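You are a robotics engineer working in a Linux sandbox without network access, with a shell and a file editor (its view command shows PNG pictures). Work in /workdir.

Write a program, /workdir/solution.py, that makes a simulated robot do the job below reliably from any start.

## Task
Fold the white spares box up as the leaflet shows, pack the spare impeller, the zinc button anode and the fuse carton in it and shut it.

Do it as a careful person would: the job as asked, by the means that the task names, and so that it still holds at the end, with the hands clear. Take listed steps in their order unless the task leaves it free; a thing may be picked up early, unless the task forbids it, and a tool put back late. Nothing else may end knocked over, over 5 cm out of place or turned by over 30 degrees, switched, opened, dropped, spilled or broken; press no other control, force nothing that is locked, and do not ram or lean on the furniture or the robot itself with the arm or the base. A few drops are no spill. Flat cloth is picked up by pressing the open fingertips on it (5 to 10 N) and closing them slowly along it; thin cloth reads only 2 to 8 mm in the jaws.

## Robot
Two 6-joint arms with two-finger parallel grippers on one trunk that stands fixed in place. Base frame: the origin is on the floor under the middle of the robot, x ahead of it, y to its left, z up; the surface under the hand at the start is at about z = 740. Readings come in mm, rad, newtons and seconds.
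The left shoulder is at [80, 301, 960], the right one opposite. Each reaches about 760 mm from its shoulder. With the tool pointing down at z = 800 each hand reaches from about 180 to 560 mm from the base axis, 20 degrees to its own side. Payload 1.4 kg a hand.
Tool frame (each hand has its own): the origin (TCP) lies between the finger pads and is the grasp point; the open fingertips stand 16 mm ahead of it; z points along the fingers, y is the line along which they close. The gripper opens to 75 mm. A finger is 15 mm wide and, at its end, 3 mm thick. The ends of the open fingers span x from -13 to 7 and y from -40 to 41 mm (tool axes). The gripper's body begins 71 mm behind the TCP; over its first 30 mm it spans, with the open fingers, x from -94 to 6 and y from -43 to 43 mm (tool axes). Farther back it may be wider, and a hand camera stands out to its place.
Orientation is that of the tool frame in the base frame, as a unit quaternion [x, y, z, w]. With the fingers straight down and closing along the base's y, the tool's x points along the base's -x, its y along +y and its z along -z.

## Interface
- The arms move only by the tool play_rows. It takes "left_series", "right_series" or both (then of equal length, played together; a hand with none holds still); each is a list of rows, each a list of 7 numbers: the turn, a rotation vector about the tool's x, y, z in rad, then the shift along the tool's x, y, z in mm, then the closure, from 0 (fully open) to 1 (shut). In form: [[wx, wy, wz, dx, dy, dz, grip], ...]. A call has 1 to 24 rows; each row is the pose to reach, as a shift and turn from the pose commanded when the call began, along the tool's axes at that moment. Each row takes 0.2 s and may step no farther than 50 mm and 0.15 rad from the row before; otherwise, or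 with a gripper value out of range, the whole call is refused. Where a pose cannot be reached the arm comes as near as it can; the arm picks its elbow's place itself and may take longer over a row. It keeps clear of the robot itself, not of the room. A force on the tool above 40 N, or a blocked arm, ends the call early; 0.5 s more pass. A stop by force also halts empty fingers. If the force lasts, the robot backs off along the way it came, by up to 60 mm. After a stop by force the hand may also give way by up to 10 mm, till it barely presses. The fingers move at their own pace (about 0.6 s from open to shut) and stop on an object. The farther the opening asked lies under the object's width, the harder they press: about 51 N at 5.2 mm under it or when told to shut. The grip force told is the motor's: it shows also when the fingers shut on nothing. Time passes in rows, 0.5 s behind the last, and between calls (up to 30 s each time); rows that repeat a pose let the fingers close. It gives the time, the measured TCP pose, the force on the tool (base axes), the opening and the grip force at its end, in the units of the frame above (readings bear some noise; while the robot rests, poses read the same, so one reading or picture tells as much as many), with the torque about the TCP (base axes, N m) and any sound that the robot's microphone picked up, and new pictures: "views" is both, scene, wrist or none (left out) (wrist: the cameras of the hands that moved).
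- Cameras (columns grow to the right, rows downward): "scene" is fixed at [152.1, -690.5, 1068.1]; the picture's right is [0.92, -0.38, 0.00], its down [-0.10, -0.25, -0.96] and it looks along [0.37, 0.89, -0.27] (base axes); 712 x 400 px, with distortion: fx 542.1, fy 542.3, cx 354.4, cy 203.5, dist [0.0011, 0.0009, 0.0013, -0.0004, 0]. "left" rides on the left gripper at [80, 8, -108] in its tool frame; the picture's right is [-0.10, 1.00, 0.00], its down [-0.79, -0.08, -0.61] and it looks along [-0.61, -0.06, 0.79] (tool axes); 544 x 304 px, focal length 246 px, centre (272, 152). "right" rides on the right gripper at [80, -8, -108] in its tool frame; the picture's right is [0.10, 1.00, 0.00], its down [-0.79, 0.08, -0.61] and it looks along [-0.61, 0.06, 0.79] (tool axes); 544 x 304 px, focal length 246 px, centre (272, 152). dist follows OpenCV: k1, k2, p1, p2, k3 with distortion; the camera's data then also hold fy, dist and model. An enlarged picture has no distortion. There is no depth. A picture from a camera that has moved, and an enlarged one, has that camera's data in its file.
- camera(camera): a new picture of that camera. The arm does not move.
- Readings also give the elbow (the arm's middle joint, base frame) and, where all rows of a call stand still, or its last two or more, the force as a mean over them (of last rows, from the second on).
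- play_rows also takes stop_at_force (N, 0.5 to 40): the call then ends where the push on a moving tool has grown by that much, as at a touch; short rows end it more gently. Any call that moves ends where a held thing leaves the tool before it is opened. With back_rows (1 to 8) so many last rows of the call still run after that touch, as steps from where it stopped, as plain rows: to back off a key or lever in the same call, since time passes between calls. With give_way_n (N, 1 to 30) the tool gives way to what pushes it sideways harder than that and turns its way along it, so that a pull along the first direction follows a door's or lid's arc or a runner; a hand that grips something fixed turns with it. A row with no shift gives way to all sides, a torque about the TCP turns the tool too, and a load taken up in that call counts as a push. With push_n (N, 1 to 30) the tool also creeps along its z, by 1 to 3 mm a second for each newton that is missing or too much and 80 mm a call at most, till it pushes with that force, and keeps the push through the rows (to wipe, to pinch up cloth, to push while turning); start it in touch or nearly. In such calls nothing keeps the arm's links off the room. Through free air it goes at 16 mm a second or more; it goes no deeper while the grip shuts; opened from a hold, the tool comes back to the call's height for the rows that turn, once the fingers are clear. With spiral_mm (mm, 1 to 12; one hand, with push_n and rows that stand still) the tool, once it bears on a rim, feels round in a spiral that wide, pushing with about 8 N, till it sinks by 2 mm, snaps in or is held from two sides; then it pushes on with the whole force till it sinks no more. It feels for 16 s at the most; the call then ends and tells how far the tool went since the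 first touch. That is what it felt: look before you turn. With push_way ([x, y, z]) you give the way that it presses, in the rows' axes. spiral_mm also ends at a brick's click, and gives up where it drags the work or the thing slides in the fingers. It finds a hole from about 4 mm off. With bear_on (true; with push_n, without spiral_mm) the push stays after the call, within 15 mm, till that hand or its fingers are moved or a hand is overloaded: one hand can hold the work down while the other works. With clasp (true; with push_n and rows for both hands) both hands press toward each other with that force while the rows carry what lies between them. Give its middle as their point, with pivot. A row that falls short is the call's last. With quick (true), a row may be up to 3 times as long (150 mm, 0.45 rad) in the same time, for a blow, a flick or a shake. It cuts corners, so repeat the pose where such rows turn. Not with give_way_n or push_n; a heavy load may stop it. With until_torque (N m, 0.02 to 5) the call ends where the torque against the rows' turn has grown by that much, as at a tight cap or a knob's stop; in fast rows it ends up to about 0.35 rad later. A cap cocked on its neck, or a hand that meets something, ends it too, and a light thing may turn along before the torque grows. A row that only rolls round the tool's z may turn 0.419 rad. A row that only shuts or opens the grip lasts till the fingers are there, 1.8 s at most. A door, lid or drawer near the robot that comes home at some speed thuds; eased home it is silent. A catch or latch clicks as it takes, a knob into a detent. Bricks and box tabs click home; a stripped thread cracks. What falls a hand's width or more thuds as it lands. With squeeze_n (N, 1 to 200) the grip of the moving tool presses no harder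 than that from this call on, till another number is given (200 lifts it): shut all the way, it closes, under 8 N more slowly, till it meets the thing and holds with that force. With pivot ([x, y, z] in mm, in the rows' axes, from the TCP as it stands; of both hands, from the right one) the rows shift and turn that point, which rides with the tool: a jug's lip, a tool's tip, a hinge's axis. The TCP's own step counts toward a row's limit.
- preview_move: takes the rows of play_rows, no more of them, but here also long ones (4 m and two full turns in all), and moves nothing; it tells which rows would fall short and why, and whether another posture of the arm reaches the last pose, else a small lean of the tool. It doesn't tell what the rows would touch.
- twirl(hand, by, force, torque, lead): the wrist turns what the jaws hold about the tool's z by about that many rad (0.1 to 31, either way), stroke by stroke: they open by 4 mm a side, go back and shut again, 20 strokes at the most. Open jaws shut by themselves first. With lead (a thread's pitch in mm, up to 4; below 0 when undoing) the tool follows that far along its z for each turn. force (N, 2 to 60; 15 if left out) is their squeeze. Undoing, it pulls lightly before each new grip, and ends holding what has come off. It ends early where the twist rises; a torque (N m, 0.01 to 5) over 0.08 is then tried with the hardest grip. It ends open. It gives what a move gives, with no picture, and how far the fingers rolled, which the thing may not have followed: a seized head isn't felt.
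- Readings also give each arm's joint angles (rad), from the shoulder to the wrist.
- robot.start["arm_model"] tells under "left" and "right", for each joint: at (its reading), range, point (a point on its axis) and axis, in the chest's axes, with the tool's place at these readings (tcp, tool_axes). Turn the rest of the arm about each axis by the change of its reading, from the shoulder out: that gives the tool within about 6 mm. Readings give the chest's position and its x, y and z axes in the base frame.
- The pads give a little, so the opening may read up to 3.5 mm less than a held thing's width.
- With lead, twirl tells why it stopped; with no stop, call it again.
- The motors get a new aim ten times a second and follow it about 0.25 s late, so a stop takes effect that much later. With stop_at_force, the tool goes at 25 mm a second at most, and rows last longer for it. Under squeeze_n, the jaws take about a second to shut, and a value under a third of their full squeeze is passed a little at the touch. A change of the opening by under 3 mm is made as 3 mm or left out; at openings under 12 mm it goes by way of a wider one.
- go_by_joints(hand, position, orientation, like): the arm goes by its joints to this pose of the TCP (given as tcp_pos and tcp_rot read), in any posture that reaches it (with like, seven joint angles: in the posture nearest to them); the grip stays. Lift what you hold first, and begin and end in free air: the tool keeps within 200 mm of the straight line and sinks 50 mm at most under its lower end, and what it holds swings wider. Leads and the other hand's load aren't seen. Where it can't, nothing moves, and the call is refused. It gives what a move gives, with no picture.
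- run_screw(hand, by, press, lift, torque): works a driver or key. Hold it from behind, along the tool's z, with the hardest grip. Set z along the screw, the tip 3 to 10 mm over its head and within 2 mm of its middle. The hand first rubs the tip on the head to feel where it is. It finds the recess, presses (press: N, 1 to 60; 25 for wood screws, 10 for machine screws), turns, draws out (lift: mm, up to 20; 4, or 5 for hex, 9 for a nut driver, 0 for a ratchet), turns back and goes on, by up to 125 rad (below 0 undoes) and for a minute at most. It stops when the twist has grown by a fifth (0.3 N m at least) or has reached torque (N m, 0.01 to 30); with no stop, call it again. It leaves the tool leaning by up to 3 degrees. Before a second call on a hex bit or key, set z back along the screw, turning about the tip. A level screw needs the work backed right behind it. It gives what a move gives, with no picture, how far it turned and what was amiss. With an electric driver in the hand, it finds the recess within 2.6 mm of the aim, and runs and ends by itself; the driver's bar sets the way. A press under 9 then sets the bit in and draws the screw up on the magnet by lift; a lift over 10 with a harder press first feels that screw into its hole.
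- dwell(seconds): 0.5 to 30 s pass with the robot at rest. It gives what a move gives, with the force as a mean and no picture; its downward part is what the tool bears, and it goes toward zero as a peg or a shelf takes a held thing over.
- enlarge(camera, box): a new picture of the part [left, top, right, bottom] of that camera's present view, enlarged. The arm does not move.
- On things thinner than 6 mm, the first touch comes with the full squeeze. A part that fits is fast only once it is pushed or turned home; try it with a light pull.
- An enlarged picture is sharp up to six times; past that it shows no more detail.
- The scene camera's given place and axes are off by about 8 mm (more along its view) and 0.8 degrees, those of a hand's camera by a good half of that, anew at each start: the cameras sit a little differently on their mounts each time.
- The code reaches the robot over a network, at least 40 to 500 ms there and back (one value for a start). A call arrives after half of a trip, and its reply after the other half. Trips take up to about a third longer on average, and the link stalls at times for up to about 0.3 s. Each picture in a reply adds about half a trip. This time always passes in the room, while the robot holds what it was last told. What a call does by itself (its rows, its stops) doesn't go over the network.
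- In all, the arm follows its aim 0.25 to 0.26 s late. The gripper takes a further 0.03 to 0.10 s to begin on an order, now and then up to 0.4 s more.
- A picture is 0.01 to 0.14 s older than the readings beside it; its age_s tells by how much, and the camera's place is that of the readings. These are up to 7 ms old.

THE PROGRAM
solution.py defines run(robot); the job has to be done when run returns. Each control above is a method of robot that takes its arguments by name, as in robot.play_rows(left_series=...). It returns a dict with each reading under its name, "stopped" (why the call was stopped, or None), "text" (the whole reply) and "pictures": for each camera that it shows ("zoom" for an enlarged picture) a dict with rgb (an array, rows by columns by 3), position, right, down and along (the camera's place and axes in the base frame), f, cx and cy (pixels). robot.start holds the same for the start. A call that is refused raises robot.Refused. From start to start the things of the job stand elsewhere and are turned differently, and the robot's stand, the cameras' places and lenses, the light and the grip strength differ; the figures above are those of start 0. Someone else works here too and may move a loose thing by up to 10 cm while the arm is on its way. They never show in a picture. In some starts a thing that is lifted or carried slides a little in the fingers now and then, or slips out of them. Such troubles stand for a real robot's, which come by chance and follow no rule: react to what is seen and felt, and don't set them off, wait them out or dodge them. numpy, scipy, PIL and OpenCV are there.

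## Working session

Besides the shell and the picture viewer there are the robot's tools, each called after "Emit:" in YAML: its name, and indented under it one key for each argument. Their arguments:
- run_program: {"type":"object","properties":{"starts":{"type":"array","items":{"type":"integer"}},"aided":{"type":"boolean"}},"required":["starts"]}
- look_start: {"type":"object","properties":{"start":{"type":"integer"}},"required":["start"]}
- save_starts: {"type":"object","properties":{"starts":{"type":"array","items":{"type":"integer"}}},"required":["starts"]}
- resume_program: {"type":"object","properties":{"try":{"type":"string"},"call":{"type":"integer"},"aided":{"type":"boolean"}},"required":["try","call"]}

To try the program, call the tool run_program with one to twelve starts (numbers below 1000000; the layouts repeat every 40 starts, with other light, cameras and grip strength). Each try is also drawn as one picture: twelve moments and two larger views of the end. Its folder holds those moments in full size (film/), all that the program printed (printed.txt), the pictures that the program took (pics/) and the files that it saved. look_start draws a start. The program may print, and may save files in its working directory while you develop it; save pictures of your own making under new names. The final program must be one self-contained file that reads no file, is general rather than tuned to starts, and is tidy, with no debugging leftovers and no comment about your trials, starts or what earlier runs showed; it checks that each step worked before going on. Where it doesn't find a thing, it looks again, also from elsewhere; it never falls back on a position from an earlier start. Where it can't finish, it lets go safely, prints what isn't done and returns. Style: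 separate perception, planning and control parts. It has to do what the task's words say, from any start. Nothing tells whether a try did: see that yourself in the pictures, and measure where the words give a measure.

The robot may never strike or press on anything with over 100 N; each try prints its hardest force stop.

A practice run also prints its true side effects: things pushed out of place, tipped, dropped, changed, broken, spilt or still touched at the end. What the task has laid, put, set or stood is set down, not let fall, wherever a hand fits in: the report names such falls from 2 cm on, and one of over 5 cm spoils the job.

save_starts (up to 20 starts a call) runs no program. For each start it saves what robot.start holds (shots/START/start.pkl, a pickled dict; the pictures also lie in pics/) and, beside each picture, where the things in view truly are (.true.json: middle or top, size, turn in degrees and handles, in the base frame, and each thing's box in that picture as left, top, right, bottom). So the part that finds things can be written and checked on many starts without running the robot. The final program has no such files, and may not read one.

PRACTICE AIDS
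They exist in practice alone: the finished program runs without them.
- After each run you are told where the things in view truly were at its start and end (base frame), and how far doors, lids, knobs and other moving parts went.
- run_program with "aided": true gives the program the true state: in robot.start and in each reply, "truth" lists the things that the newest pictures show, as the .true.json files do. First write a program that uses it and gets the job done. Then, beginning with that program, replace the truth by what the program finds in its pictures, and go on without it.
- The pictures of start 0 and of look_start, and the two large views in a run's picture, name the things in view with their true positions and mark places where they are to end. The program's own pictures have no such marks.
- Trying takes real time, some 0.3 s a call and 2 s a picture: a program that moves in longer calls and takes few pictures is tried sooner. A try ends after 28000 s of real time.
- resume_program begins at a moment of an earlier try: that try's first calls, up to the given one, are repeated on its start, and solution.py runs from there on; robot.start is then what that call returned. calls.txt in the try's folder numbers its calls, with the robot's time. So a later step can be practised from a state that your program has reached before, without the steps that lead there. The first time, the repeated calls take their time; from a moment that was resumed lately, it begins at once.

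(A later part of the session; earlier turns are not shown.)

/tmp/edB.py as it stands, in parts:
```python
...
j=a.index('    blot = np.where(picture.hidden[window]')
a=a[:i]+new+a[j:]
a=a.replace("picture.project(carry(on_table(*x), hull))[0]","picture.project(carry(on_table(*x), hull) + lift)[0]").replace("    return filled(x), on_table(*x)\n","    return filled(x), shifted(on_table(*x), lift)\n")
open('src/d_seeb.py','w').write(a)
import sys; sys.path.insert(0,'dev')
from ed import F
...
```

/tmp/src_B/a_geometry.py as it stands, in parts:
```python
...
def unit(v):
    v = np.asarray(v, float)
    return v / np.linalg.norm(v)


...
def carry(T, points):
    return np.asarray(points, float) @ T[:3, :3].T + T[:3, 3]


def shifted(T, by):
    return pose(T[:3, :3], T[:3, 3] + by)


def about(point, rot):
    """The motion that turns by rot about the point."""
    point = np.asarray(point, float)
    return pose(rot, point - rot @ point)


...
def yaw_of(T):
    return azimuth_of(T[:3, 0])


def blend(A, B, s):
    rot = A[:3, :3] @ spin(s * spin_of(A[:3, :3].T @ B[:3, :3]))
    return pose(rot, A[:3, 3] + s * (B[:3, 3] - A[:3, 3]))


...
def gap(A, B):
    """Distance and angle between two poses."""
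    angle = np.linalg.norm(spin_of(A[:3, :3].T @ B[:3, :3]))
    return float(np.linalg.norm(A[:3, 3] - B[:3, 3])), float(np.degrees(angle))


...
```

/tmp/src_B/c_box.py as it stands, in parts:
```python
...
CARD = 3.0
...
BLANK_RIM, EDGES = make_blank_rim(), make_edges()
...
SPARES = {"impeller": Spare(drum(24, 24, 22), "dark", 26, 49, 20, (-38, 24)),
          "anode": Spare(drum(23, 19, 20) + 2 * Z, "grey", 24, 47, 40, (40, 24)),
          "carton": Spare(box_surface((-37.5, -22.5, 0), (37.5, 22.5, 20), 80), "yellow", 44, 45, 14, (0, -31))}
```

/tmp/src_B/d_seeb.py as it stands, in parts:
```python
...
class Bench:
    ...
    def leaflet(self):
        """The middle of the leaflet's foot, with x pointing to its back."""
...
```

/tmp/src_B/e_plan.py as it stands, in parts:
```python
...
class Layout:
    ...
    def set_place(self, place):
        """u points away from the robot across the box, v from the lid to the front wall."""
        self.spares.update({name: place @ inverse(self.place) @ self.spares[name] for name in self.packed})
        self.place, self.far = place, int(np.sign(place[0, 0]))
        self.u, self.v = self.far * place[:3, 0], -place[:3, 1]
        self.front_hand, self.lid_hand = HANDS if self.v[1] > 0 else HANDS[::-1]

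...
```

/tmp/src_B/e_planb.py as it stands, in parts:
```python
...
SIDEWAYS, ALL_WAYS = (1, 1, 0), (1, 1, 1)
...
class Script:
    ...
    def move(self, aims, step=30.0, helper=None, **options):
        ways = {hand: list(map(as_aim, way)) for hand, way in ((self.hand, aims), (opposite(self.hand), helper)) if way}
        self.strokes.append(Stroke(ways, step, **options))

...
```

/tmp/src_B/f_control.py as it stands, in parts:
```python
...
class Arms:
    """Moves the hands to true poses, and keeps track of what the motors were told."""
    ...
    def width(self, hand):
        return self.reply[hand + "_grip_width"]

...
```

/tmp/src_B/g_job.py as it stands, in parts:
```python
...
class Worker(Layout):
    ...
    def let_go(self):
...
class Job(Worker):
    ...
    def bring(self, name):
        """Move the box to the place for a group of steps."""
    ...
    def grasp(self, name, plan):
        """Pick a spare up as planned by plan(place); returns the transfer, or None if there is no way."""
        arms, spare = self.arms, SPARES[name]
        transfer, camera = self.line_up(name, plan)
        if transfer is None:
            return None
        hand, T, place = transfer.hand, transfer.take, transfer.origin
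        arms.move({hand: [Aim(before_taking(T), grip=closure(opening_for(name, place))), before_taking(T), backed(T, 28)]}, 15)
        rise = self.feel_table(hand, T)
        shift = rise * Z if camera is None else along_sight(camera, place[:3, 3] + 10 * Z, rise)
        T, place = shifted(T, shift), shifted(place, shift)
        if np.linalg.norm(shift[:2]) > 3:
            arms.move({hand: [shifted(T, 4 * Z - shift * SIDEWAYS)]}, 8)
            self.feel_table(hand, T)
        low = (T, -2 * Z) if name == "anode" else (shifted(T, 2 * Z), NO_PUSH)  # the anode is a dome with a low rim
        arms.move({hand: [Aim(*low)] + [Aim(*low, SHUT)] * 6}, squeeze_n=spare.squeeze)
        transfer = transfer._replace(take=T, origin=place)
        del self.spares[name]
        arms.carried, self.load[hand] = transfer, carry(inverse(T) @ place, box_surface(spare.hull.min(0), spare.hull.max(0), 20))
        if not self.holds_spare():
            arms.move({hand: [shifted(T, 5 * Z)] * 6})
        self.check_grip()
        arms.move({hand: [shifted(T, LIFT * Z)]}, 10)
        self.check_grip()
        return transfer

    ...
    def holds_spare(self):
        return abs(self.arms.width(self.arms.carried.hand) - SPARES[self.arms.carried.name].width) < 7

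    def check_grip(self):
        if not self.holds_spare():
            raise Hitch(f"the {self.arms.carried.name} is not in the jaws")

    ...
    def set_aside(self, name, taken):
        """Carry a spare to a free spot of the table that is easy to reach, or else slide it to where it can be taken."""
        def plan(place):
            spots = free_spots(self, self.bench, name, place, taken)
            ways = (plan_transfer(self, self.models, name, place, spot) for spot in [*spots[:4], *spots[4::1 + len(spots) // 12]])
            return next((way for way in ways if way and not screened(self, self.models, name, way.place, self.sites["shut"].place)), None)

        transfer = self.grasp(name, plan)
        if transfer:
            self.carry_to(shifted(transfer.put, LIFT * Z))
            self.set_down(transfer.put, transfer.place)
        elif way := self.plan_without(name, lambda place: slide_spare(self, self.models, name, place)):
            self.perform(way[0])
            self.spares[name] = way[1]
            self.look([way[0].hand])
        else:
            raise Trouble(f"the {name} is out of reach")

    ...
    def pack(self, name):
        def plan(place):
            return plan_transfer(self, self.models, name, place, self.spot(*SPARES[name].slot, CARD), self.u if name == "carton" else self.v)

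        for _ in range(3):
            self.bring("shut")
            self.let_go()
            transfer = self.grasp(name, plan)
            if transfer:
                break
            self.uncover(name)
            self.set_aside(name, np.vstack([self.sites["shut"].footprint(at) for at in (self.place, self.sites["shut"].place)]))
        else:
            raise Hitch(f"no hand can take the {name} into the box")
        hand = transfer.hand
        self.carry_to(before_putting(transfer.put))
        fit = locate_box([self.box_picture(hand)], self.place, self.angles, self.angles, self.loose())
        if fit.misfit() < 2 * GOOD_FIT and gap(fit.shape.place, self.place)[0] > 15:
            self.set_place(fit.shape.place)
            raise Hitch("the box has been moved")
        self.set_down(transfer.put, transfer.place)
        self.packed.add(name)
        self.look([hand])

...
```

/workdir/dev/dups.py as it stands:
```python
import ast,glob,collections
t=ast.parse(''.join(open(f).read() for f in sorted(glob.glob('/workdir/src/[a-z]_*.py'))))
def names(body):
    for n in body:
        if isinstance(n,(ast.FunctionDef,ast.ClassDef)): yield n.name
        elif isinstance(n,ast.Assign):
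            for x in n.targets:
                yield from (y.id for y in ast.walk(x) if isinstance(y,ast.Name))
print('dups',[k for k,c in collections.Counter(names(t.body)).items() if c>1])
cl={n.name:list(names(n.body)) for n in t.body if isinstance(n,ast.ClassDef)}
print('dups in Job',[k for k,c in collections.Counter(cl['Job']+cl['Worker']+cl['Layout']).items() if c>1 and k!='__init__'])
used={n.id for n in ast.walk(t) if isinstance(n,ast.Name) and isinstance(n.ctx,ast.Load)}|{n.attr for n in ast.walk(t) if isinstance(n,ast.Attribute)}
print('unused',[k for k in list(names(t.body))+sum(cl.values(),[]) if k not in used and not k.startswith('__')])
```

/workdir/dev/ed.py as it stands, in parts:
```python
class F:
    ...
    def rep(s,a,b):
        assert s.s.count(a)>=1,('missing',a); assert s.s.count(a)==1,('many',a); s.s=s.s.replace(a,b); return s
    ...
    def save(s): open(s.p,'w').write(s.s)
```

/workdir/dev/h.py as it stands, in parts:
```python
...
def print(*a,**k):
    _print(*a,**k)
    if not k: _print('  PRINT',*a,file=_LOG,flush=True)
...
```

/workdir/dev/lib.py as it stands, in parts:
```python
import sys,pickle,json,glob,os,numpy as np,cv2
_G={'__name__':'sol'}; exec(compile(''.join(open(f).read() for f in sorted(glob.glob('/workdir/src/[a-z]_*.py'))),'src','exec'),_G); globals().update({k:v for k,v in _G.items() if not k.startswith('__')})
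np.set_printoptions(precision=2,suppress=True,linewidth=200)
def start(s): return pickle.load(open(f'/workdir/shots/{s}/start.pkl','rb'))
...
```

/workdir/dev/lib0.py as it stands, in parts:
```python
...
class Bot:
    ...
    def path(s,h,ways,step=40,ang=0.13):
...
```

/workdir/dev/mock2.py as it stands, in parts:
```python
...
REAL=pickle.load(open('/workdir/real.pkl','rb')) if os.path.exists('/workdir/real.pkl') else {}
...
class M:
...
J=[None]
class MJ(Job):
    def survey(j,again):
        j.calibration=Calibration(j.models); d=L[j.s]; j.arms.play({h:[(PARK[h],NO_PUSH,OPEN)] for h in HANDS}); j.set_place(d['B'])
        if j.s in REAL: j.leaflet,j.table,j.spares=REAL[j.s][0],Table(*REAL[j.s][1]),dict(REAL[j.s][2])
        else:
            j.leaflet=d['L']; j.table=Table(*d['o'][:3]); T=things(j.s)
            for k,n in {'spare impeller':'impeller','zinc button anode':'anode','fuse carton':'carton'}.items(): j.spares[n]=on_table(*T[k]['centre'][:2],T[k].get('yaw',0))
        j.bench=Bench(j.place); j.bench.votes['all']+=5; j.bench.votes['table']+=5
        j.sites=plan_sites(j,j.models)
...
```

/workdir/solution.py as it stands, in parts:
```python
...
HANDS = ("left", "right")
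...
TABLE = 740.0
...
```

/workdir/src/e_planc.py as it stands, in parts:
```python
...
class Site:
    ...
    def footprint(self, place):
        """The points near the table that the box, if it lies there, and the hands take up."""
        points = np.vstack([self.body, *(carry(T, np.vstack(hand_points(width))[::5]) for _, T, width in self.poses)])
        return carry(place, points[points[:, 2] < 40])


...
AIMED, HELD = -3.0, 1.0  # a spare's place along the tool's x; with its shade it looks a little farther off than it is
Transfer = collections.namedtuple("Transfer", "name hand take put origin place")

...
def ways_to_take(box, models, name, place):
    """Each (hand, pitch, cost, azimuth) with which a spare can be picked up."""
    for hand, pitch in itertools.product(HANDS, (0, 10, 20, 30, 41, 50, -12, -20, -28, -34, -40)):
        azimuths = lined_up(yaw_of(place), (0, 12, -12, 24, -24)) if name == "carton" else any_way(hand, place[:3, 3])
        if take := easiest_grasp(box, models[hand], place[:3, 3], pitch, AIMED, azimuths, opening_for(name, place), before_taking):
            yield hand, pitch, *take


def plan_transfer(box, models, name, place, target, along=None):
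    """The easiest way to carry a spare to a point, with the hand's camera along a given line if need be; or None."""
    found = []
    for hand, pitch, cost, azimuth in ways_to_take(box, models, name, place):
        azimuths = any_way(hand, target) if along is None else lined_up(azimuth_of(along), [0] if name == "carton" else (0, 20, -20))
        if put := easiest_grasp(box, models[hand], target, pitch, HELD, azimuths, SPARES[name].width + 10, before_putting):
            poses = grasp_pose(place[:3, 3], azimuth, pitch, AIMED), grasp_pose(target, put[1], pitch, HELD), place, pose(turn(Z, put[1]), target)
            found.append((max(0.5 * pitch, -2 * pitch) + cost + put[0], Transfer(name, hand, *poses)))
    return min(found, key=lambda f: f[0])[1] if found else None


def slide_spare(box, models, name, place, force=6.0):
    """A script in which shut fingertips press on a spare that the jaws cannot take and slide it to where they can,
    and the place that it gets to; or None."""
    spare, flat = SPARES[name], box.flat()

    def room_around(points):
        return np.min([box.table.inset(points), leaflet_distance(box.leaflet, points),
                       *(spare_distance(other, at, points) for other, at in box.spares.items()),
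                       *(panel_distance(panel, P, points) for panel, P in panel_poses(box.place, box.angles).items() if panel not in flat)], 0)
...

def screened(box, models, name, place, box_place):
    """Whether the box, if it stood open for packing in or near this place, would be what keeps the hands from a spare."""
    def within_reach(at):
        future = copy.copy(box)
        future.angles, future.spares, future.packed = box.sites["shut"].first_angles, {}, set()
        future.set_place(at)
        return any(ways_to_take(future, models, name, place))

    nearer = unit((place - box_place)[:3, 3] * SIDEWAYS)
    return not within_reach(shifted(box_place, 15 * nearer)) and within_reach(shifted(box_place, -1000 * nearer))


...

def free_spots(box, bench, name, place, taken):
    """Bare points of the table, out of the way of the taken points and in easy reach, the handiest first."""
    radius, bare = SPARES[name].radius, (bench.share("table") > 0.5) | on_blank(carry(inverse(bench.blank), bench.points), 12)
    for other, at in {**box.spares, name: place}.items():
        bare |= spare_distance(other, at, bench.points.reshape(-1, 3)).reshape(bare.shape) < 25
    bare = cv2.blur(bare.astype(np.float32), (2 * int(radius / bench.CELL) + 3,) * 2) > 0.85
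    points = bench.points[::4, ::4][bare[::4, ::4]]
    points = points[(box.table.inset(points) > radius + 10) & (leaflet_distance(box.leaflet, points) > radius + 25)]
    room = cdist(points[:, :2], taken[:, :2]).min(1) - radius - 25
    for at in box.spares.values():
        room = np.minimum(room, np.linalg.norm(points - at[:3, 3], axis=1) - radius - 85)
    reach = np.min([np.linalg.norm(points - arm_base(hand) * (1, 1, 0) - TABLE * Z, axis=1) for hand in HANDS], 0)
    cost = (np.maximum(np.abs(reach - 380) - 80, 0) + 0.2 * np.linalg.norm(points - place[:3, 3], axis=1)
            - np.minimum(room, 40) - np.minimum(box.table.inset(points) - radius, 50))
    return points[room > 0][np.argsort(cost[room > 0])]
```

```bash
cd /workdir && grep -n "Spare\b\|SPARES = " -A8 src/c_box.py src/d_seeb.py | head -60; grep -n "\.width\b" src/*.py | grep -v "arms.width\|self.width(" ; grep -n "carried" src/f_control.py; sed -n 280,296p src/g_job.py; cat dev/mock2.py
```

```text
src/c_box.py:162:Spare = collections.namedtuple("Spare", "hull colour radius width squeeze slot")
src/c_box.py:163:SPARES = {"impeller": Spare(drum(24, 24, 22), "dark", 26, 49, 20, (-38, 24)),
src/c_box.py:164:          "anode": Spare(drum(23, 19, 20) + 2 * Z, "grey", 24, 47, 40, (40, 24)),
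src/c_box.py:165:          "carton": Spare(box_surface((-37.5, -22.5, 0), (37.5, 22.5, 20), 80), "yellow", 44, 45, 14, (0, -31))}
src/e_planc.py:203:    return SPARES[name].width + 15 if on_card(place) else OPENING
src/e_planc.py:238:        if put := easiest_grasp(box, models[hand], target, pitch, HELD, azimuths, SPARES[name].width + 10, before_putting):
23:        self.scene_pose, self.clicks, self.adrift, self.carried = None, 0, set(), None
127:        let_card_go = "left the tool" in reason and not self.carried
                    self.leads[name].append(place[:3, 3])
        for name in ("carton", "impeller", "anode"):
            self.find_spare(name)
        self.sites = plan_sites(self, self.models)

    def clear_the_way(self):
        """Set aside the spares that lie where the card will slide or the hands will work, or where the open box will screen them."""
        path = [carry(blend(self.place, self.sites["tray"].place, s), BLANK_RIM[0][::2]) for s in np.linspace(0, 1.05, 12)]
        taken = np.vstack(path + [site.footprint(site.place) for site in self.sites.values()])
        for _ in range(8):
            blocking = [name for name, at in self.spares.items()
                        if spare_distance(name, at, taken * (1, 1, 0) + TABLE * Z).min() < min(22, spare_distance(name, at, path[0]).min() - 3)
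                        or on_card(at) or screened(self, self.models, name, at, self.sites["shut"].place)]
            if not blocking:
                return
            self.set_aside(blocking[0], taken)
        raise Trouble("the spares cannot be set aside")
"""kinematic dry run with true perception: python3 dev/mock2.py LAYOUT..."""
import sys,pickle,os,json,time,numpy as np
os.makedirs('/tmp/mock',exist_ok=True); os.chdir('/tmp/mock'); sys.path.insert(0,'/workdir/dev')
from lib import *
from lib import _G
L=pickle.load(open('/workdir/layouts.pkl','rb'))
REAL=pickle.load(open('/workdir/real.pkl','rb')) if os.path.exists('/workdir/real.pkl') else {}
class Refused(Exception): pass
class M:
    Refused=Refused
    def __init__(m,st): m.start=st; m.r=dict(st); m.aim={h:forward(h,joints_read(h,st)) for h in HANDS}; m.calls=0; m.w=None
    def put(m,h,T):
        q,room=solve_arm(h,T); sg=SIDE[h]; m.aim[h]=T
        m.r[h+'_joint angles']=[-sg*q[0],q[1],0,q[2],q[3],np.pi/2+sg*q[4],-sg*q[5]]; return room,q
    def play_rows(m,**k):
        m.r=dict(m.r,stopped=None,text=''); m.calls+=1
        for h in HANDS:
            rows=k.get(h+'_series')
            if rows:
                A=m.aim[h]; prev=A; assert len(rows)<=24
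                for r in rows:
                    T=A@pose(spin(r[:3]),r[3:6]); d,a=gap(prev,T); prev=T
                    assert d<50 and a<8.59
                    m.put(h,T)
                m.r[h+'_grip_width']=75*(1-rows[-1][6])
        return m.r
    def dwell(m,seconds): return m.r
FULL=os.environ.get('FULL'); NOTE={}; CUR=['']
def note(k,v):
    k=CUR[0]+':'+k
    if v<NOTE.get(k,1e9): NOTE[k]=round(v)
_play=Arms.play
def play(a,series,**o):
    j=J[0]
    for h,rows in series.items():
        g=opposite(h)
        for i,(q,push,grip) in enumerate(rows):
            if i%3 and i<len(rows)-1: continue
            oth=a.model[g].tool(series[g][min(i,len(series[g])-1)][0]) if g in series else a.goal(g)
            c=j.clearances(h,a.model[h].tool(q),75*(1-grip),{},(oth,a.width(g))); c.pop('table'); c.pop('spares',0)
            c['joint']=np.degrees(min((q-JOINT_LOW).min(),(JOINT_HIGH-q).min()))
            for k,v in c.items():
                if v<(-8 if k=='arm' else -2): note(k,v)
    _play(a,series,**o)
Arms.play=play; Arms.settle=lambda *a,**k:None
J=[None]
class MJ(Job):
    def survey(j,again):
        j.calibration=Calibration(j.models); d=L[j.s]; j.arms.play({h:[(PARK[h],NO_PUSH,OPEN)] for h in HANDS}); j.set_place(d['B'])
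        if j.s in REAL: j.leaflet,j.table,j.spares=REAL[j.s][0],Table(*REAL[j.s][1]),dict(REAL[j.s][2])
        else:
            j.leaflet=d['L']; j.table=Table(*d['o'][:3]); T=things(j.s)
            for k,n in {'spare impeller':'impeller','zinc button anode':'anode','fuse carton':'carton'}.items(): j.spares[n]=on_table(*T[k]['centre'][:2],T[k].get('yaw',0))
        j.bench=Bench(j.place); j.bench.votes['all']+=5; j.bench.votes['table']+=5
        j.sites=plan_sites(j,j.models)
    def calibrate(j,*a): pass
    def look(j,hands,subject=(),doubt=1):
        h=hands[0]; j.otherwise={}
        if opposite(h) not in j.busy: j.park(opposite(h))
        q=j.box_view(j.models[h],j.arms.hands(),subject,[]) if FULL else j.plain_view(j.models[h],j.place[:3,3],320,j.arms.hands()[opposite(h)])
        if q is None: note('noview',0)
        else: j.travel(h,q)
        j.seen=True
    def photograph(j,c): return type("P",(),{"pose":j.arms.at(c)@j.models[c].mount,"shows_table":lambda s,p:np.zeros(len(p),bool)})()
    def feel_table(j,h,T): j.arms.move({h:[T]}); return 0.0
    def holds_spare(j): return True
    def see_spares(j,p,*x): return list(j.spares)
    def check_grip(j,*a): pass
    def box_picture(j,h): return None
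    def travel(j,h,q,grip=None):
        Job.travel(j,h,q,grip)
    def perform(j,s):
        s.strokes=[k._replace(reads=None) for k in s.strokes]; Job.perform(j,s); j.arms.clicks+=1
    def level_way(j,m,a,b,*x):
        w=Job.level_way(j,m,a,b,*x); e=shifted(b,(a[2,3]-b[2,3])*Z); n=2+int(gap(a,e)[0]/29); T=blend(a,e,min(1,(len(w)+1)/(n-1))); c=j.clearances(m.hand,T,x[0],j.panels(),x[1]); c['joint']=400*m.joints_for(T)[1]; k=min(c,key=c.get)
        j.moves.append(f"L{gap(a,w[-1])[0] if w else 0:.0f}/{gap(a,b)[0]:.0f}:{k}"); return w
    def set_aside(j,name,taken):
        a=j.spares[name]; Job.set_aside(j,name,taken); j.moves.append(f"{name[0]}{a[:2,3].round().astype(int)}>{j.spares[name][:2,3].round().astype(int)}".replace(' ',','))
_G['locate_box']=lambda *a:type('F',(),{'misfit':lambda s:9})()
for s in map(int,sys.argv[1:]):
    if L[s]['L'] is None and s not in REAL: print(s,'no leaflet'); continue
    r=M(start(s)); j=MJ(Arms(r)); j.s=s; j.moves=[]; J[0]=j; NOTE.clear(); t=time.time(); res='ok'
    try:
        for k,(what,act) in enumerate(j.stages()): CUR[0]=str(k); j.persist(act)
    except Trouble as e: res=f'TROUBLE {what}: {e}'; print(j.leaflet[:2,3],yaw_of(j.leaflet),{n:(x.place[:2,3],yaw_of(x.place)) for n,x in j.sites.items()},{n:p[:2,3] for n,p in j.spares.items()})
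    except KeyError as e: res='nodata'
    print(s,res,f"{time.time()-t:.0f}s c{r.calls}",' '.join(f"{n[0]}{x.place[0,3]:.0f},{x.place[1,3]:.0f}={x.score:.0f}" for n,x in j.sites.items() if n=='tray' or x.score<8),*j.moves,NOTE,flush=True)
```

```bash
cd /workdir && cat > /tmp/e1.py <<'EOF'
import sys; sys.path.insert(0,'/workdir/dev')
from ed import F
F('src/e_planc.py').rep('"name hand take put origin place")','"name hand take put origin place width")'
).rep('Transfer(name, hand, *poses)))','Transfer(name, hand, *poses, SPARES[name].width)))'
).rep('''def slide_spare(box,''','''def plan_packing(box, models, name, place):
    return plan_transfer(box, models, name, place, box.spot(*SPARES[name].slot, CARD), box.u if name == "carton" else box.v)


def slide_spare(box,'''
).rep('''def screened(box, models, name, place, box_place):
    """Whether the box, if it stood open for packing in or near this place, would be what keeps the hands from a spare."""
    def within_reach(at):
        future = copy.copy(box)
        future.angles, future.spares, future.packed = box.sites["shut"].first_angles, {}, set()
        future.set_place(at)
        return any(ways_to_take(future, models, name, place))

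    nearer = unit((place - box_place)[:3, 3] * SIDEWAYS)
    return not within_reach(shifted(box_place, 15 * nearer)) and within_reach(shifted(box_place, -1000 * nearer))
''','''def standing_open(box, box_place, place, nearer=15.0):
    """The box as it would stand open for packing, so much nearer to a spare's place than its own, with no spares about."""
    future = copy.copy(box)
    future.angles, future.spares, future.packed = box.sites["shut"].first_angles, {}, set()
    future.set_place(shifted(box_place, nearer * unit((place - box_place)[:3, 3] * SIDEWAYS)))
    return future


def screened(box, models, name, place, box_place):
    """Whether the box, if it stood open for packing in or near this place, would be what keeps the hands from a spare."""
    def within_reach(nearer):
        return any(ways_to_take(standing_open(box, box_place, place, nearer), models, name, place))

    return not within_reach(15) and within_reach(-1000)
''').save()
F('src/g_job.py').rep('''        """Carry a spare to a free spot of the table that is easy to reach, or else slide it to where it can be taken."""
        def plan(place):
            spots = free_spots(self, self.bench, name, place, taken)
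            ways = (plan_transfer(self, self.models, name, place, spot) for spot in [*spots[:4], *spots[4::1 + len(spots) // 12]])
            return next((way for way in ways if way and not screened(self, self.models, name, way.place, self.sites["shut"].place)), None)
''','''        """Carry a spare to a free spot of the table, if possible one that it can be packed from, or else slide it to where it can be taken."""
        def plan(place):
            spots, site, makeshift = free_spots(self, self.bench, name, place, taken), self.sites["shut"].place, None
            for spot in [*spots[:4], *spots[4::1 + len(spots) // 12]]:
                way = plan_transfer(self, self.models, name, place, spot)
                if way and plan_packing(standing_open(self, site, way.place), self.models, name, way.place):
                    return way
                if way and not makeshift and gap(way.place, place)[0] > 60 and not screened(self, self.models, name, way.place, site):
                    makeshift = way
            return makeshift
''').rep('''        def plan(place):
            return plan_transfer(self, self.models, name, place, self.spot(*SPARES[name].slot, CARD), self.u if name == "carton" else self.v)

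        for _ in range(3):
            self.bring("shut")
            self.let_go()
            transfer = self.grasp(name, plan)
''','''        for _ in range(3):
            self.bring("shut")
            self.let_go()
            transfer = self.grasp(name, lambda place: plan_packing(self, self.models, name, place))
''').rep('''            arms.move({hand: [shifted(T, 5 * Z)] * 6})
        self.check_grip()
''','''            arms.move({hand: [shifted(T, 5 * Z)] * 6})
        if name == "carton" and arms.width(hand) < 25:  # it stands on its edge, and fits into the box that way too
            arms.carried = transfer._replace(width=spare.hull[:, 2].max())
        self.check_grip()
''').rep('''- SPARES[self.arms.carried.name].width) < 7''','''- self.arms.carried.width) < 7''').save()
EOF
python3 /tmp/e1.py && ./b.sh && python3 dev/dups.py; (python3 dev/mock2.py $(seq 0 19) > /tmp/m_a.txt 2>&1 &) ; timeout 570 python3 dev/mock2.py $(seq 20 39) > /tmp/m_b.txt 2>&1; cat /tmp/m_a.txt /tmp/m_b.txt | sed 's/ L[0-9]*\/[0-9]*:[a-z+-]*\( ear[+-]\)\?//g' | cut -c1-200
```

```text
dups []
dups in Job []
unused ['run']
0 ok 17s c247 t386,40=-2 {'3:arm': -24, '3:joint': -4, '4:arm': -36, '5:arm': -30, '6:arm': -14, '7:arm': -20, '8:arm': -11, '9:arm': -25, '10:arm': -9, '11:arm': -36, '12:arm': -17}
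1 ok 18s c254 t400,40=24 c[,308,-288]>[,520,-340] {'3:arm': -18, '4:arm': -36, '5:arm': -30, '6:arm': -11, '7:arm': -20, '8:arm': -11, '9:arm': -25, '11:arm': -36, '12:arm': -17}
2 ok 17s c252 t400,40=24 c[,383,-322]>[,520,-380] {'3:arm': -18, '4:arm': -36, '5:arm': -30, '6:arm': -11, '7:arm': -20, '8:arm': -11, '9:arm': -25, '11:arm': -36, '12:arm': -17}
3 ok 18s c240 t400,-20=24 {'3:arm': -15, '4:arm': -30, '5:arm': -36, '6:arm': -11, '7:arm': -25, '8:arm': -11, '9:arm': -20, '11:arm': -36, '12:arm': -17}
4 ok 22s c262 t400,40=24 c[,347,-310]>[,700,-100] c[,700,-100]>[,580,-220] {'3:arm': -18, '4:arm': -36, '5:arm': -30, '6:arm': -11, '7:arm': -20, '8:arm': -11, '9:arm': -25, '11:arm': -36, '12:arm': -
5 ok 17s c244 t400,40=24 {'3:arm': -18, '4:arm': -36, '5:arm': -30, '6:arm': -11, '7:arm': -20, '8:arm': -11, '9:arm': -25, '11:arm': -36, '12:arm': -17}
6 ok 20s c272 t386,20=24 a[521,269]>[500,360] c[,259,-348]>[,280,-520] {'3:arm': -16, '4:arm': -36, '5:arm': -30, '6:arm': -11, '7:arm': -20, '8:arm': -11, '9:arm': -25, '11:arm': -36, '12:arm': -17}
7 ok 20s c265 t366,58=8 w382,198=5 a[420,381]>[460,440] c[,283,-278]>[,500,-360] {'3:arm': -16, '4:arm': -36, '5:arm': -34, '6:arm': -37, '7:arm': -20, '8:arm': -11, '9:arm': -25, '10:arm': -31, '11:a
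8 ok 21s c263 t400,-20=24 a[499,273]>[400,520] {'3:arm': -15, '4:arm': -30, '5:arm': -36, '6:arm': -11, '7:arm': -25, '8:arm': -11, '9:arm': -20, '11:arm': -36, '12:arm': -17}
9 ok 17s c249 t386,-0=24 c[,440,-245]>[,460,-360] {'3:arm': -18, '4:arm': -30, '5:arm': -36, '6:arm': -11, '7:arm': -25, '8:arm': -11, '9:arm': -20, '11:arm': -36, '12:arm': -17}
10 ok 18s c257 t386,0=24 a[419,272]>[460,360] c[,377,-424]>[,420,-520] {'3:arm': -18, '4:arm': -36, '5:arm': -30, '6:arm': -11, '7:arm': -20, '8:arm': -11, '9:arm': -25, '11:arm': -36, '12:arm': -17}
11 ok 17s c253 t378,12=21 c[,384,-401]>[,520,-380] {'3:arm': -20, '4:arm': -36, '5:arm': -30, '6:arm': -11, '7:arm': -20, '8:arm': -11, '9:arm': -25, '11:arm': -36, '12:arm': -17}
12 ok 18s c238 t386,58=23 i[368,318]>[340,460] {'3:arm': -15, '4:arm': -36, '5:arm': -30, '6:arm': -14, '7:arm': -20, '8:arm': -11, '9:arm': -25, '10:arm': -8, '11:arm': -36, '12:arm': -17}
13 ok 20s c269 t418,20=19 c[,466,-264]>[,540,-440] {'3:arm': -18, '4:arm': -36, '5:arm': -30, '6:arm': -11, '7:arm': -20, '8:arm': -11, '9:arm': -25, '11:arm': -36, '12:arm': -17}
14 no leaflet
15 ok 20s c246 t356,-6=-2 w444,-42=-2 a[447,291]>[400,540] {'3:arm': -21, '4:arm': -30, '5:arm': -36, '6:arm': -15, '7:arm': -25, '8:arm': -11, '9:arm': -20, '10:arm': -13, '11:arm': -36, '12:arm': -1
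16 ok 29s c276 t386,-0=24 a[309,388]>[180,580] c[,310,-167]>[540,560] {'3:arm': -18, '4:arm': -30, '5:arm': -36, '6:arm': -11, '7:arm': -25, '8:arm': -11, '9:arm': -20, '11:arm': -36, '12:arm': -17}
17 ok 19s c251 t400,-20=24 a[323,343]>[300,500] {'3:arm': -15, '4:arm': -30, '5:arm': -36, '6:arm': -11, '7:arm': -25, '8:arm': -11, '9:arm': -20, '11:arm': -36, '12:arm': -17}
18 ok 17s c249 t400,40=24 c[,312,-291]>[,520,-380] {'3:arm': -18, '4:arm': -36, '5:arm': -30, '6:arm': -11, '7:arm': -20, '8:arm': -11, '9:arm': -25, '11:arm': -36, '12:arm': -17}
19 no leaflet
20 ok 19s c261 t386,20=24 c[,431,-268]>[,500,-400] a[224,421]>[300,480] {'3:arm': -16, '4:arm': -36, '5:arm': -30, '6:arm': -11, '7:arm': -20, '8:arm': -11, '9:arm': -25, '11:arm': -36, '12:arm': -17}
21 ok 22s c264 t418,-20=18 a[415,491]>[420,580] {'3:arm': -18, '4:arm': -30, '5:arm': -36, '6:arm': -11, '7:arm': -25, '8:arm': -11, '9:arm': -20, '11:arm': -36, '12:arm': -17}
22 ok 19s c251 t400,-40=24 i[378,263]>[300,480] {'3:arm': -18, '4:arm': -30, '5:arm': -36, '6:arm': -11, '7:arm': -25, '8:arm': -11, '9:arm': -20, '11:arm': -36, '12:arm': -17}
23 ok 17s c242 t400,20=24 {'3:arm': -15, '4:arm': -36, '5:arm': -30, '6:arm': -11, '7:arm': -20, '8:arm': -11, '9:arm': -25, '11:arm': -36, '12:arm': -17}
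24 ok 20s c264 t400,20=24 c[597,-87]>[,600,-200] {'3:arm': -15, '4:arm': -36, '5:arm': -30, '6:arm': -11, '7:arm': -20, '8:arm': -11, '9:arm': -25, '11:arm': -36, '12:arm': -17}
25 ok 21s c253 t400,40=24 c[,408,-232]>[,460,-520] {'3:arm': -17, '4:arm': -36, '5:arm': -30, '6:arm': -14, '7:arm': -20, '8:arm': -11, '9:arm': -25, '10:arm': -8, '11:arm': -36, '12:arm': -17}
26 ok 20s c264 t400,40=24 c[,348,-158]>[,520,-340] {'3:arm': -18, '4:arm': -36, '5:arm': -30, '6:arm': -11, '7:arm': -20, '8:arm': -11, '9:arm': -25, '11:arm': -36, '12:arm': -17}
27 ok 18s c251 t400,40=24 c[,305,-253]>[,520,-420] {'3:arm': -18, '4:arm': -36, '5:arm': -30, '6:arm': -11, '7:arm': -20, '8:arm': -11, '9:arm': -25, '11:arm': -36, '12:arm': -17}
28 nodata 0s c1  {}
29 ok 24s c298 t376,8=22 i[310,,36]>[,400,-440] a[572,-13]>[560,280] c[,,56,-462]>[,,60,-600] {'3:arm': -19, '4:arm': -30, '5:arm': -36, '6:arm': -11, '7:arm': -25, '8:arm': -11, '9:arm': -20, '11:arm
30 ok 17s c250 t400,40=24 a[309,287]>[360,380] {'3:arm': -18, '4:arm': -36, '5:arm': -30, '6:arm': -11, '7:arm': -20, '8:arm': -11, '9:arm': -25, '11:arm': -36, '12:arm': -17}
31 ok 18s c263 t386,20=24 c[,383,-241]>[,580,-200] {'3:arm': -16, '4:arm': -36, '5:arm': -30, '6:arm': -11, '7:arm': -20, '8:arm': -11, '9:arm': -25, '11:arm': -36, '12:arm': -17}
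32 ok 19s c250 t386,46=23 a[533,167]>[500,360] {'3:arm': -17, '4:arm': -36, '5:arm': -30, '6:arm': -14, '7:arm': -20, '8:arm': -11, '9:arm': -25, '10:arm': -9, '11:arm': -36, '12:arm': -17}
33 ok 17s c252 t400,40=24 c[,398,-371]>[,520,-380] {'3:arm': -18, '4:arm': -36, '5:arm': -30, '6:arm': -11, '7:arm': -20, '8:arm': -11, '9:arm': -25, '11:arm': -36, '12:arm': -17}
34 ok 17s c255 t400,20=24 c[,597,-127]>[,520,-380] {'3:arm': -15, '4:arm': -36, '5:arm': -30, '6:arm': -11, '7:arm': -20, '8:arm': -11, '9:arm': -25, '11:arm': -36, '12:arm': -17}
35 ok 16s c260 t400,40=24 a[408,293]>[460,380] c[,422,-425]>[,460,-520] {'3:arm': -18, '4:arm': -36, '5:arm': -30, '6:arm': -11, '7:arm': -20, '8:arm': -11, '9:arm': -25, '11:arm': -36, '12:arm': -17}
36 ok 20s c265 t400,-20=24 a[364,328]>[460,520] {'3:arm': -15, '4:arm': -30, '5:arm': -36, '6:arm': -11, '7:arm': -25, '8:arm': -11, '9:arm': -20, '11:arm': -36, '12:arm': -17}
37 ok 17s c263 t400,40=24 c[,448,-363]>[,460,-520] {'3:arm': -18, '4:arm': -36, '5:arm': -30, '6:arm': -11, '7:arm': -20, '8:arm': -11, '9:arm': -25, '11:arm': -36, '12:arm': -17}
38 ok 20s c252 t400,40=24 c[,466,-329]>[,460,-520] {'3:arm': -18, '4:arm': -36, '5:arm': -30, '6:arm': -11, '7:arm': -20, '8:arm': -11, '9:arm': -25, '11:arm': -36, '12:arm': -17}
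39 ok 19s c260 t400,20=24 a[295,214]>[440,380] c[,413,-381]>[,500,-420] {'3:arm': -15, '4:arm': -36, '5:arm': -30, '6:arm': -11, '7:arm': -20, '8:arm': -11, '9:arm': -25, '11:arm': -36, '12:arm': -17}
```

```bash
cd /workdir && sed -i "s#glob.glob('/workdir/src/\[a-z\]_\*.py')#glob.glob(os.environ.get('SRC','/workdir/src')+'/[a-z]_*.py')#" dev/lib.py && ls /tmp/src_B | head -3; (SRC=/tmp/src_B python3 dev/mock2.py $(seq 0 19) > /tmp/o_a.txt 2>&1 &) ; SRC=/tmp/src_B timeout 570 python3 dev/mock2.py $(seq 20 39) > /tmp/o_b.txt 2>&1; sleep 5; f(){ cat "$@" | sed 's/ L[0-9]*\/[0-9]*:[a-z+-]*\( ear[+-]\)\?//g; s/{.*//; s/ [0-9]*s c[0-9]* / /'; }; diff <(f /tmp/o_a.txt /tmp/o_b.txt) <(f /tmp/m_a.txt /tmp/m_b.txt)
```

```text
a_geometry.py
b_arm.py
c_box.py
5c5
< 4 ok t400,40=24 c[,347,-310]>[,700,-100] c[,700,-100]>[,500,-180] 
---
> 4 ok t400,40=24 c[,347,-310]>[,700,-100] c[,700,-100]>[,580,-220] 
```

```bash
cd /workdir && cat > /tmp/q4.py <<'EOF'
import sys; sys.argv=['x']
exec(open('/workdir/dev/mock2.py').read())
s=4
r=M(start(s)); j=MJ(Arms(r)); j.s=s; j.moves=[]; J[0]=j
j.survey(0)
print(s in REAL, pl if 0 else '', j.leaflet[:2,3], yaw_of(j.leaflet), j.table.low, j.table.high, j.table.place[:2,3], {n:(x.place[:2,3],yaw_of(x.place)) for n,x in j.sites.items()},{n:p[:2,3] for n,p in j.spares.items()})
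path = [carry(blend(j.place, j.sites["tray"].place, s), BLANK_RIM[0][::2]) for s in np.linspace(0, 1.05, 12)]
taken = np.vstack(path + [site.footprint(site.place) for site in j.sites.values()])
place=j.spares.pop('carton')
spots=free_spots(j,j.bench,'carton',place,taken); print(len(spots))
for spot in [*spots[:4], *spots[4::1 + len(spots) // 12]]:
    way=plan_transfer(j,j.models,'carton',place,spot)
    print(spot[:2], way and way.hand, way and bool(plan_packing(standing_open(j,j.sites['shut'].place,way.place),j.models,'carton',way.place)), way and screened(j,j.models,'carton',way.place,j.sites['shut'].place))
EOF
python3 /tmp/q4.py; grep -h "grasp carton" runs/*_start{4,44,84,124,164,204,244,284,324,364,404,444,484}/log.txt 2>/dev/null | head
```

```text
False  [910. 230.] 0.0 [ 175. -278.] [ 815. 1022.] [0. 0.] {'tray': (array([400.,  40.]), 180.0), 'lid': (array([372., -20.]), 180.0), 'wing+': (array([456., 140.]), 180.0), 'wing-': (array([456., 140.]), 168.0), 'flap': (array([456., 120.]), -174.00000000000003), 'shut': (array([414., 100.]), -174.00000000000003)} {'impeller': array([457., 414.]), 'anode': array([607., 432.]), 'carton': array([ 347., -310.])}
749
[300. 480.] None None None
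[300. 500.] None None None
[280. 500.] None None None
[320. 520.] None None None
[300. 520.] None None None
[420. 560.] None None None
[260. 420.] None None None
[620. 280.] None None None
[ 700. -100.] right False False
[380. 760.] None None None
[ 740. -220.] right False False
[380. 820.] None None None
[660. 560.] None None None
[420. 860.] None None None
[720. 640.] None None None
[580. 880.] None None None
  grasp carton 68 ('right', '(336,-312,-152.3)', 0, '->', '(497,-360,172.2)', 44.8)
  grasp carton 470 ('right', '(496,-360,171.0)', 10, '->', '(426,66,-179.6)', 44.8)
  grasp carton 94 ('right', '(340,-314,-154.5)', 0, '->', '(497,-379,169.7)', 44.8)
  grasp carton 496 ('right', '(490,-380,168.0)', 20, '->', '(430,72,-174.3)', 44.8)
```

```bash
cd /workdir && cat > /tmp/e2.py <<'EOF'
import sys; sys.path.insert(0,'/workdir/dev')
from ed import F
F('src/e_planc.py').rep('''def free_spots(box, bench, name, place, taken):
    """Bare points of the table, out of the way of the taken points and in easy reach, the handiest first."""
''','''def free_spots(box, models, bench, name, place, taken):
    """Bare points of the table, out of the way of the taken points and in easy reach of a hand that can take the spare, the handiest first."""
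    hands = {hand for hand, *_ in ways_to_take(box, models, name, place)} or HANDS
''').rep('''- TABLE * Z, axis=1) for hand in HANDS], 0)
    cost''','''- TABLE * Z, axis=1) for hand in hands], 0)
    cost''').save()
F('src/g_job.py').rep('free_spots(self, self.bench,','free_spots(self, self.models, self.bench,').save()
EOF
python3 /tmp/e2.py && ./b.sh && (python3 dev/mock2.py $(seq 0 19) > /tmp/m_a.txt 2>&1 &) ; timeout 570 python3 dev/mock2.py $(seq 20 39) > /tmp/m_b.txt 2>&1; sleep 5; f(){ cat "$@" | sed 's/ L[0-9]*\/[0-9]*:[a-z+-]*\( ear[+-]\)\?//g; s/{.*//; s/ [0-9]*s c[0-9]* / /'; }; diff <(f /tmp/o_a.txt /tmp/o_b.txt) <(f /tmp/m_a.txt /tmp/m_b.txt); awk 'length>150' solution.py | wc -l
```

```text
5c5
< 4 ok t400,40=24 c[,347,-310]>[,700,-100] c[,700,-100]>[,500,-180] 
---
> 4 ok t400,40=24 c[,347,-310]>[,620,-180] 
1
```

```bash
cd /workdir && rm -rf /tmp/src_C && cp -r src /tmp/src_C && cp solution.py /tmp/clean_112.py && grep -c "development harness" solution.py; awk 'length>150' solution.py
```

```text
0
        if not stretched(models[hand].joints_for(T)[0]) and all(has_room(hand, shifted(T, s * shift + up * Z)) for s in (0, 0.5, 1) for up in (0, 25)):
```

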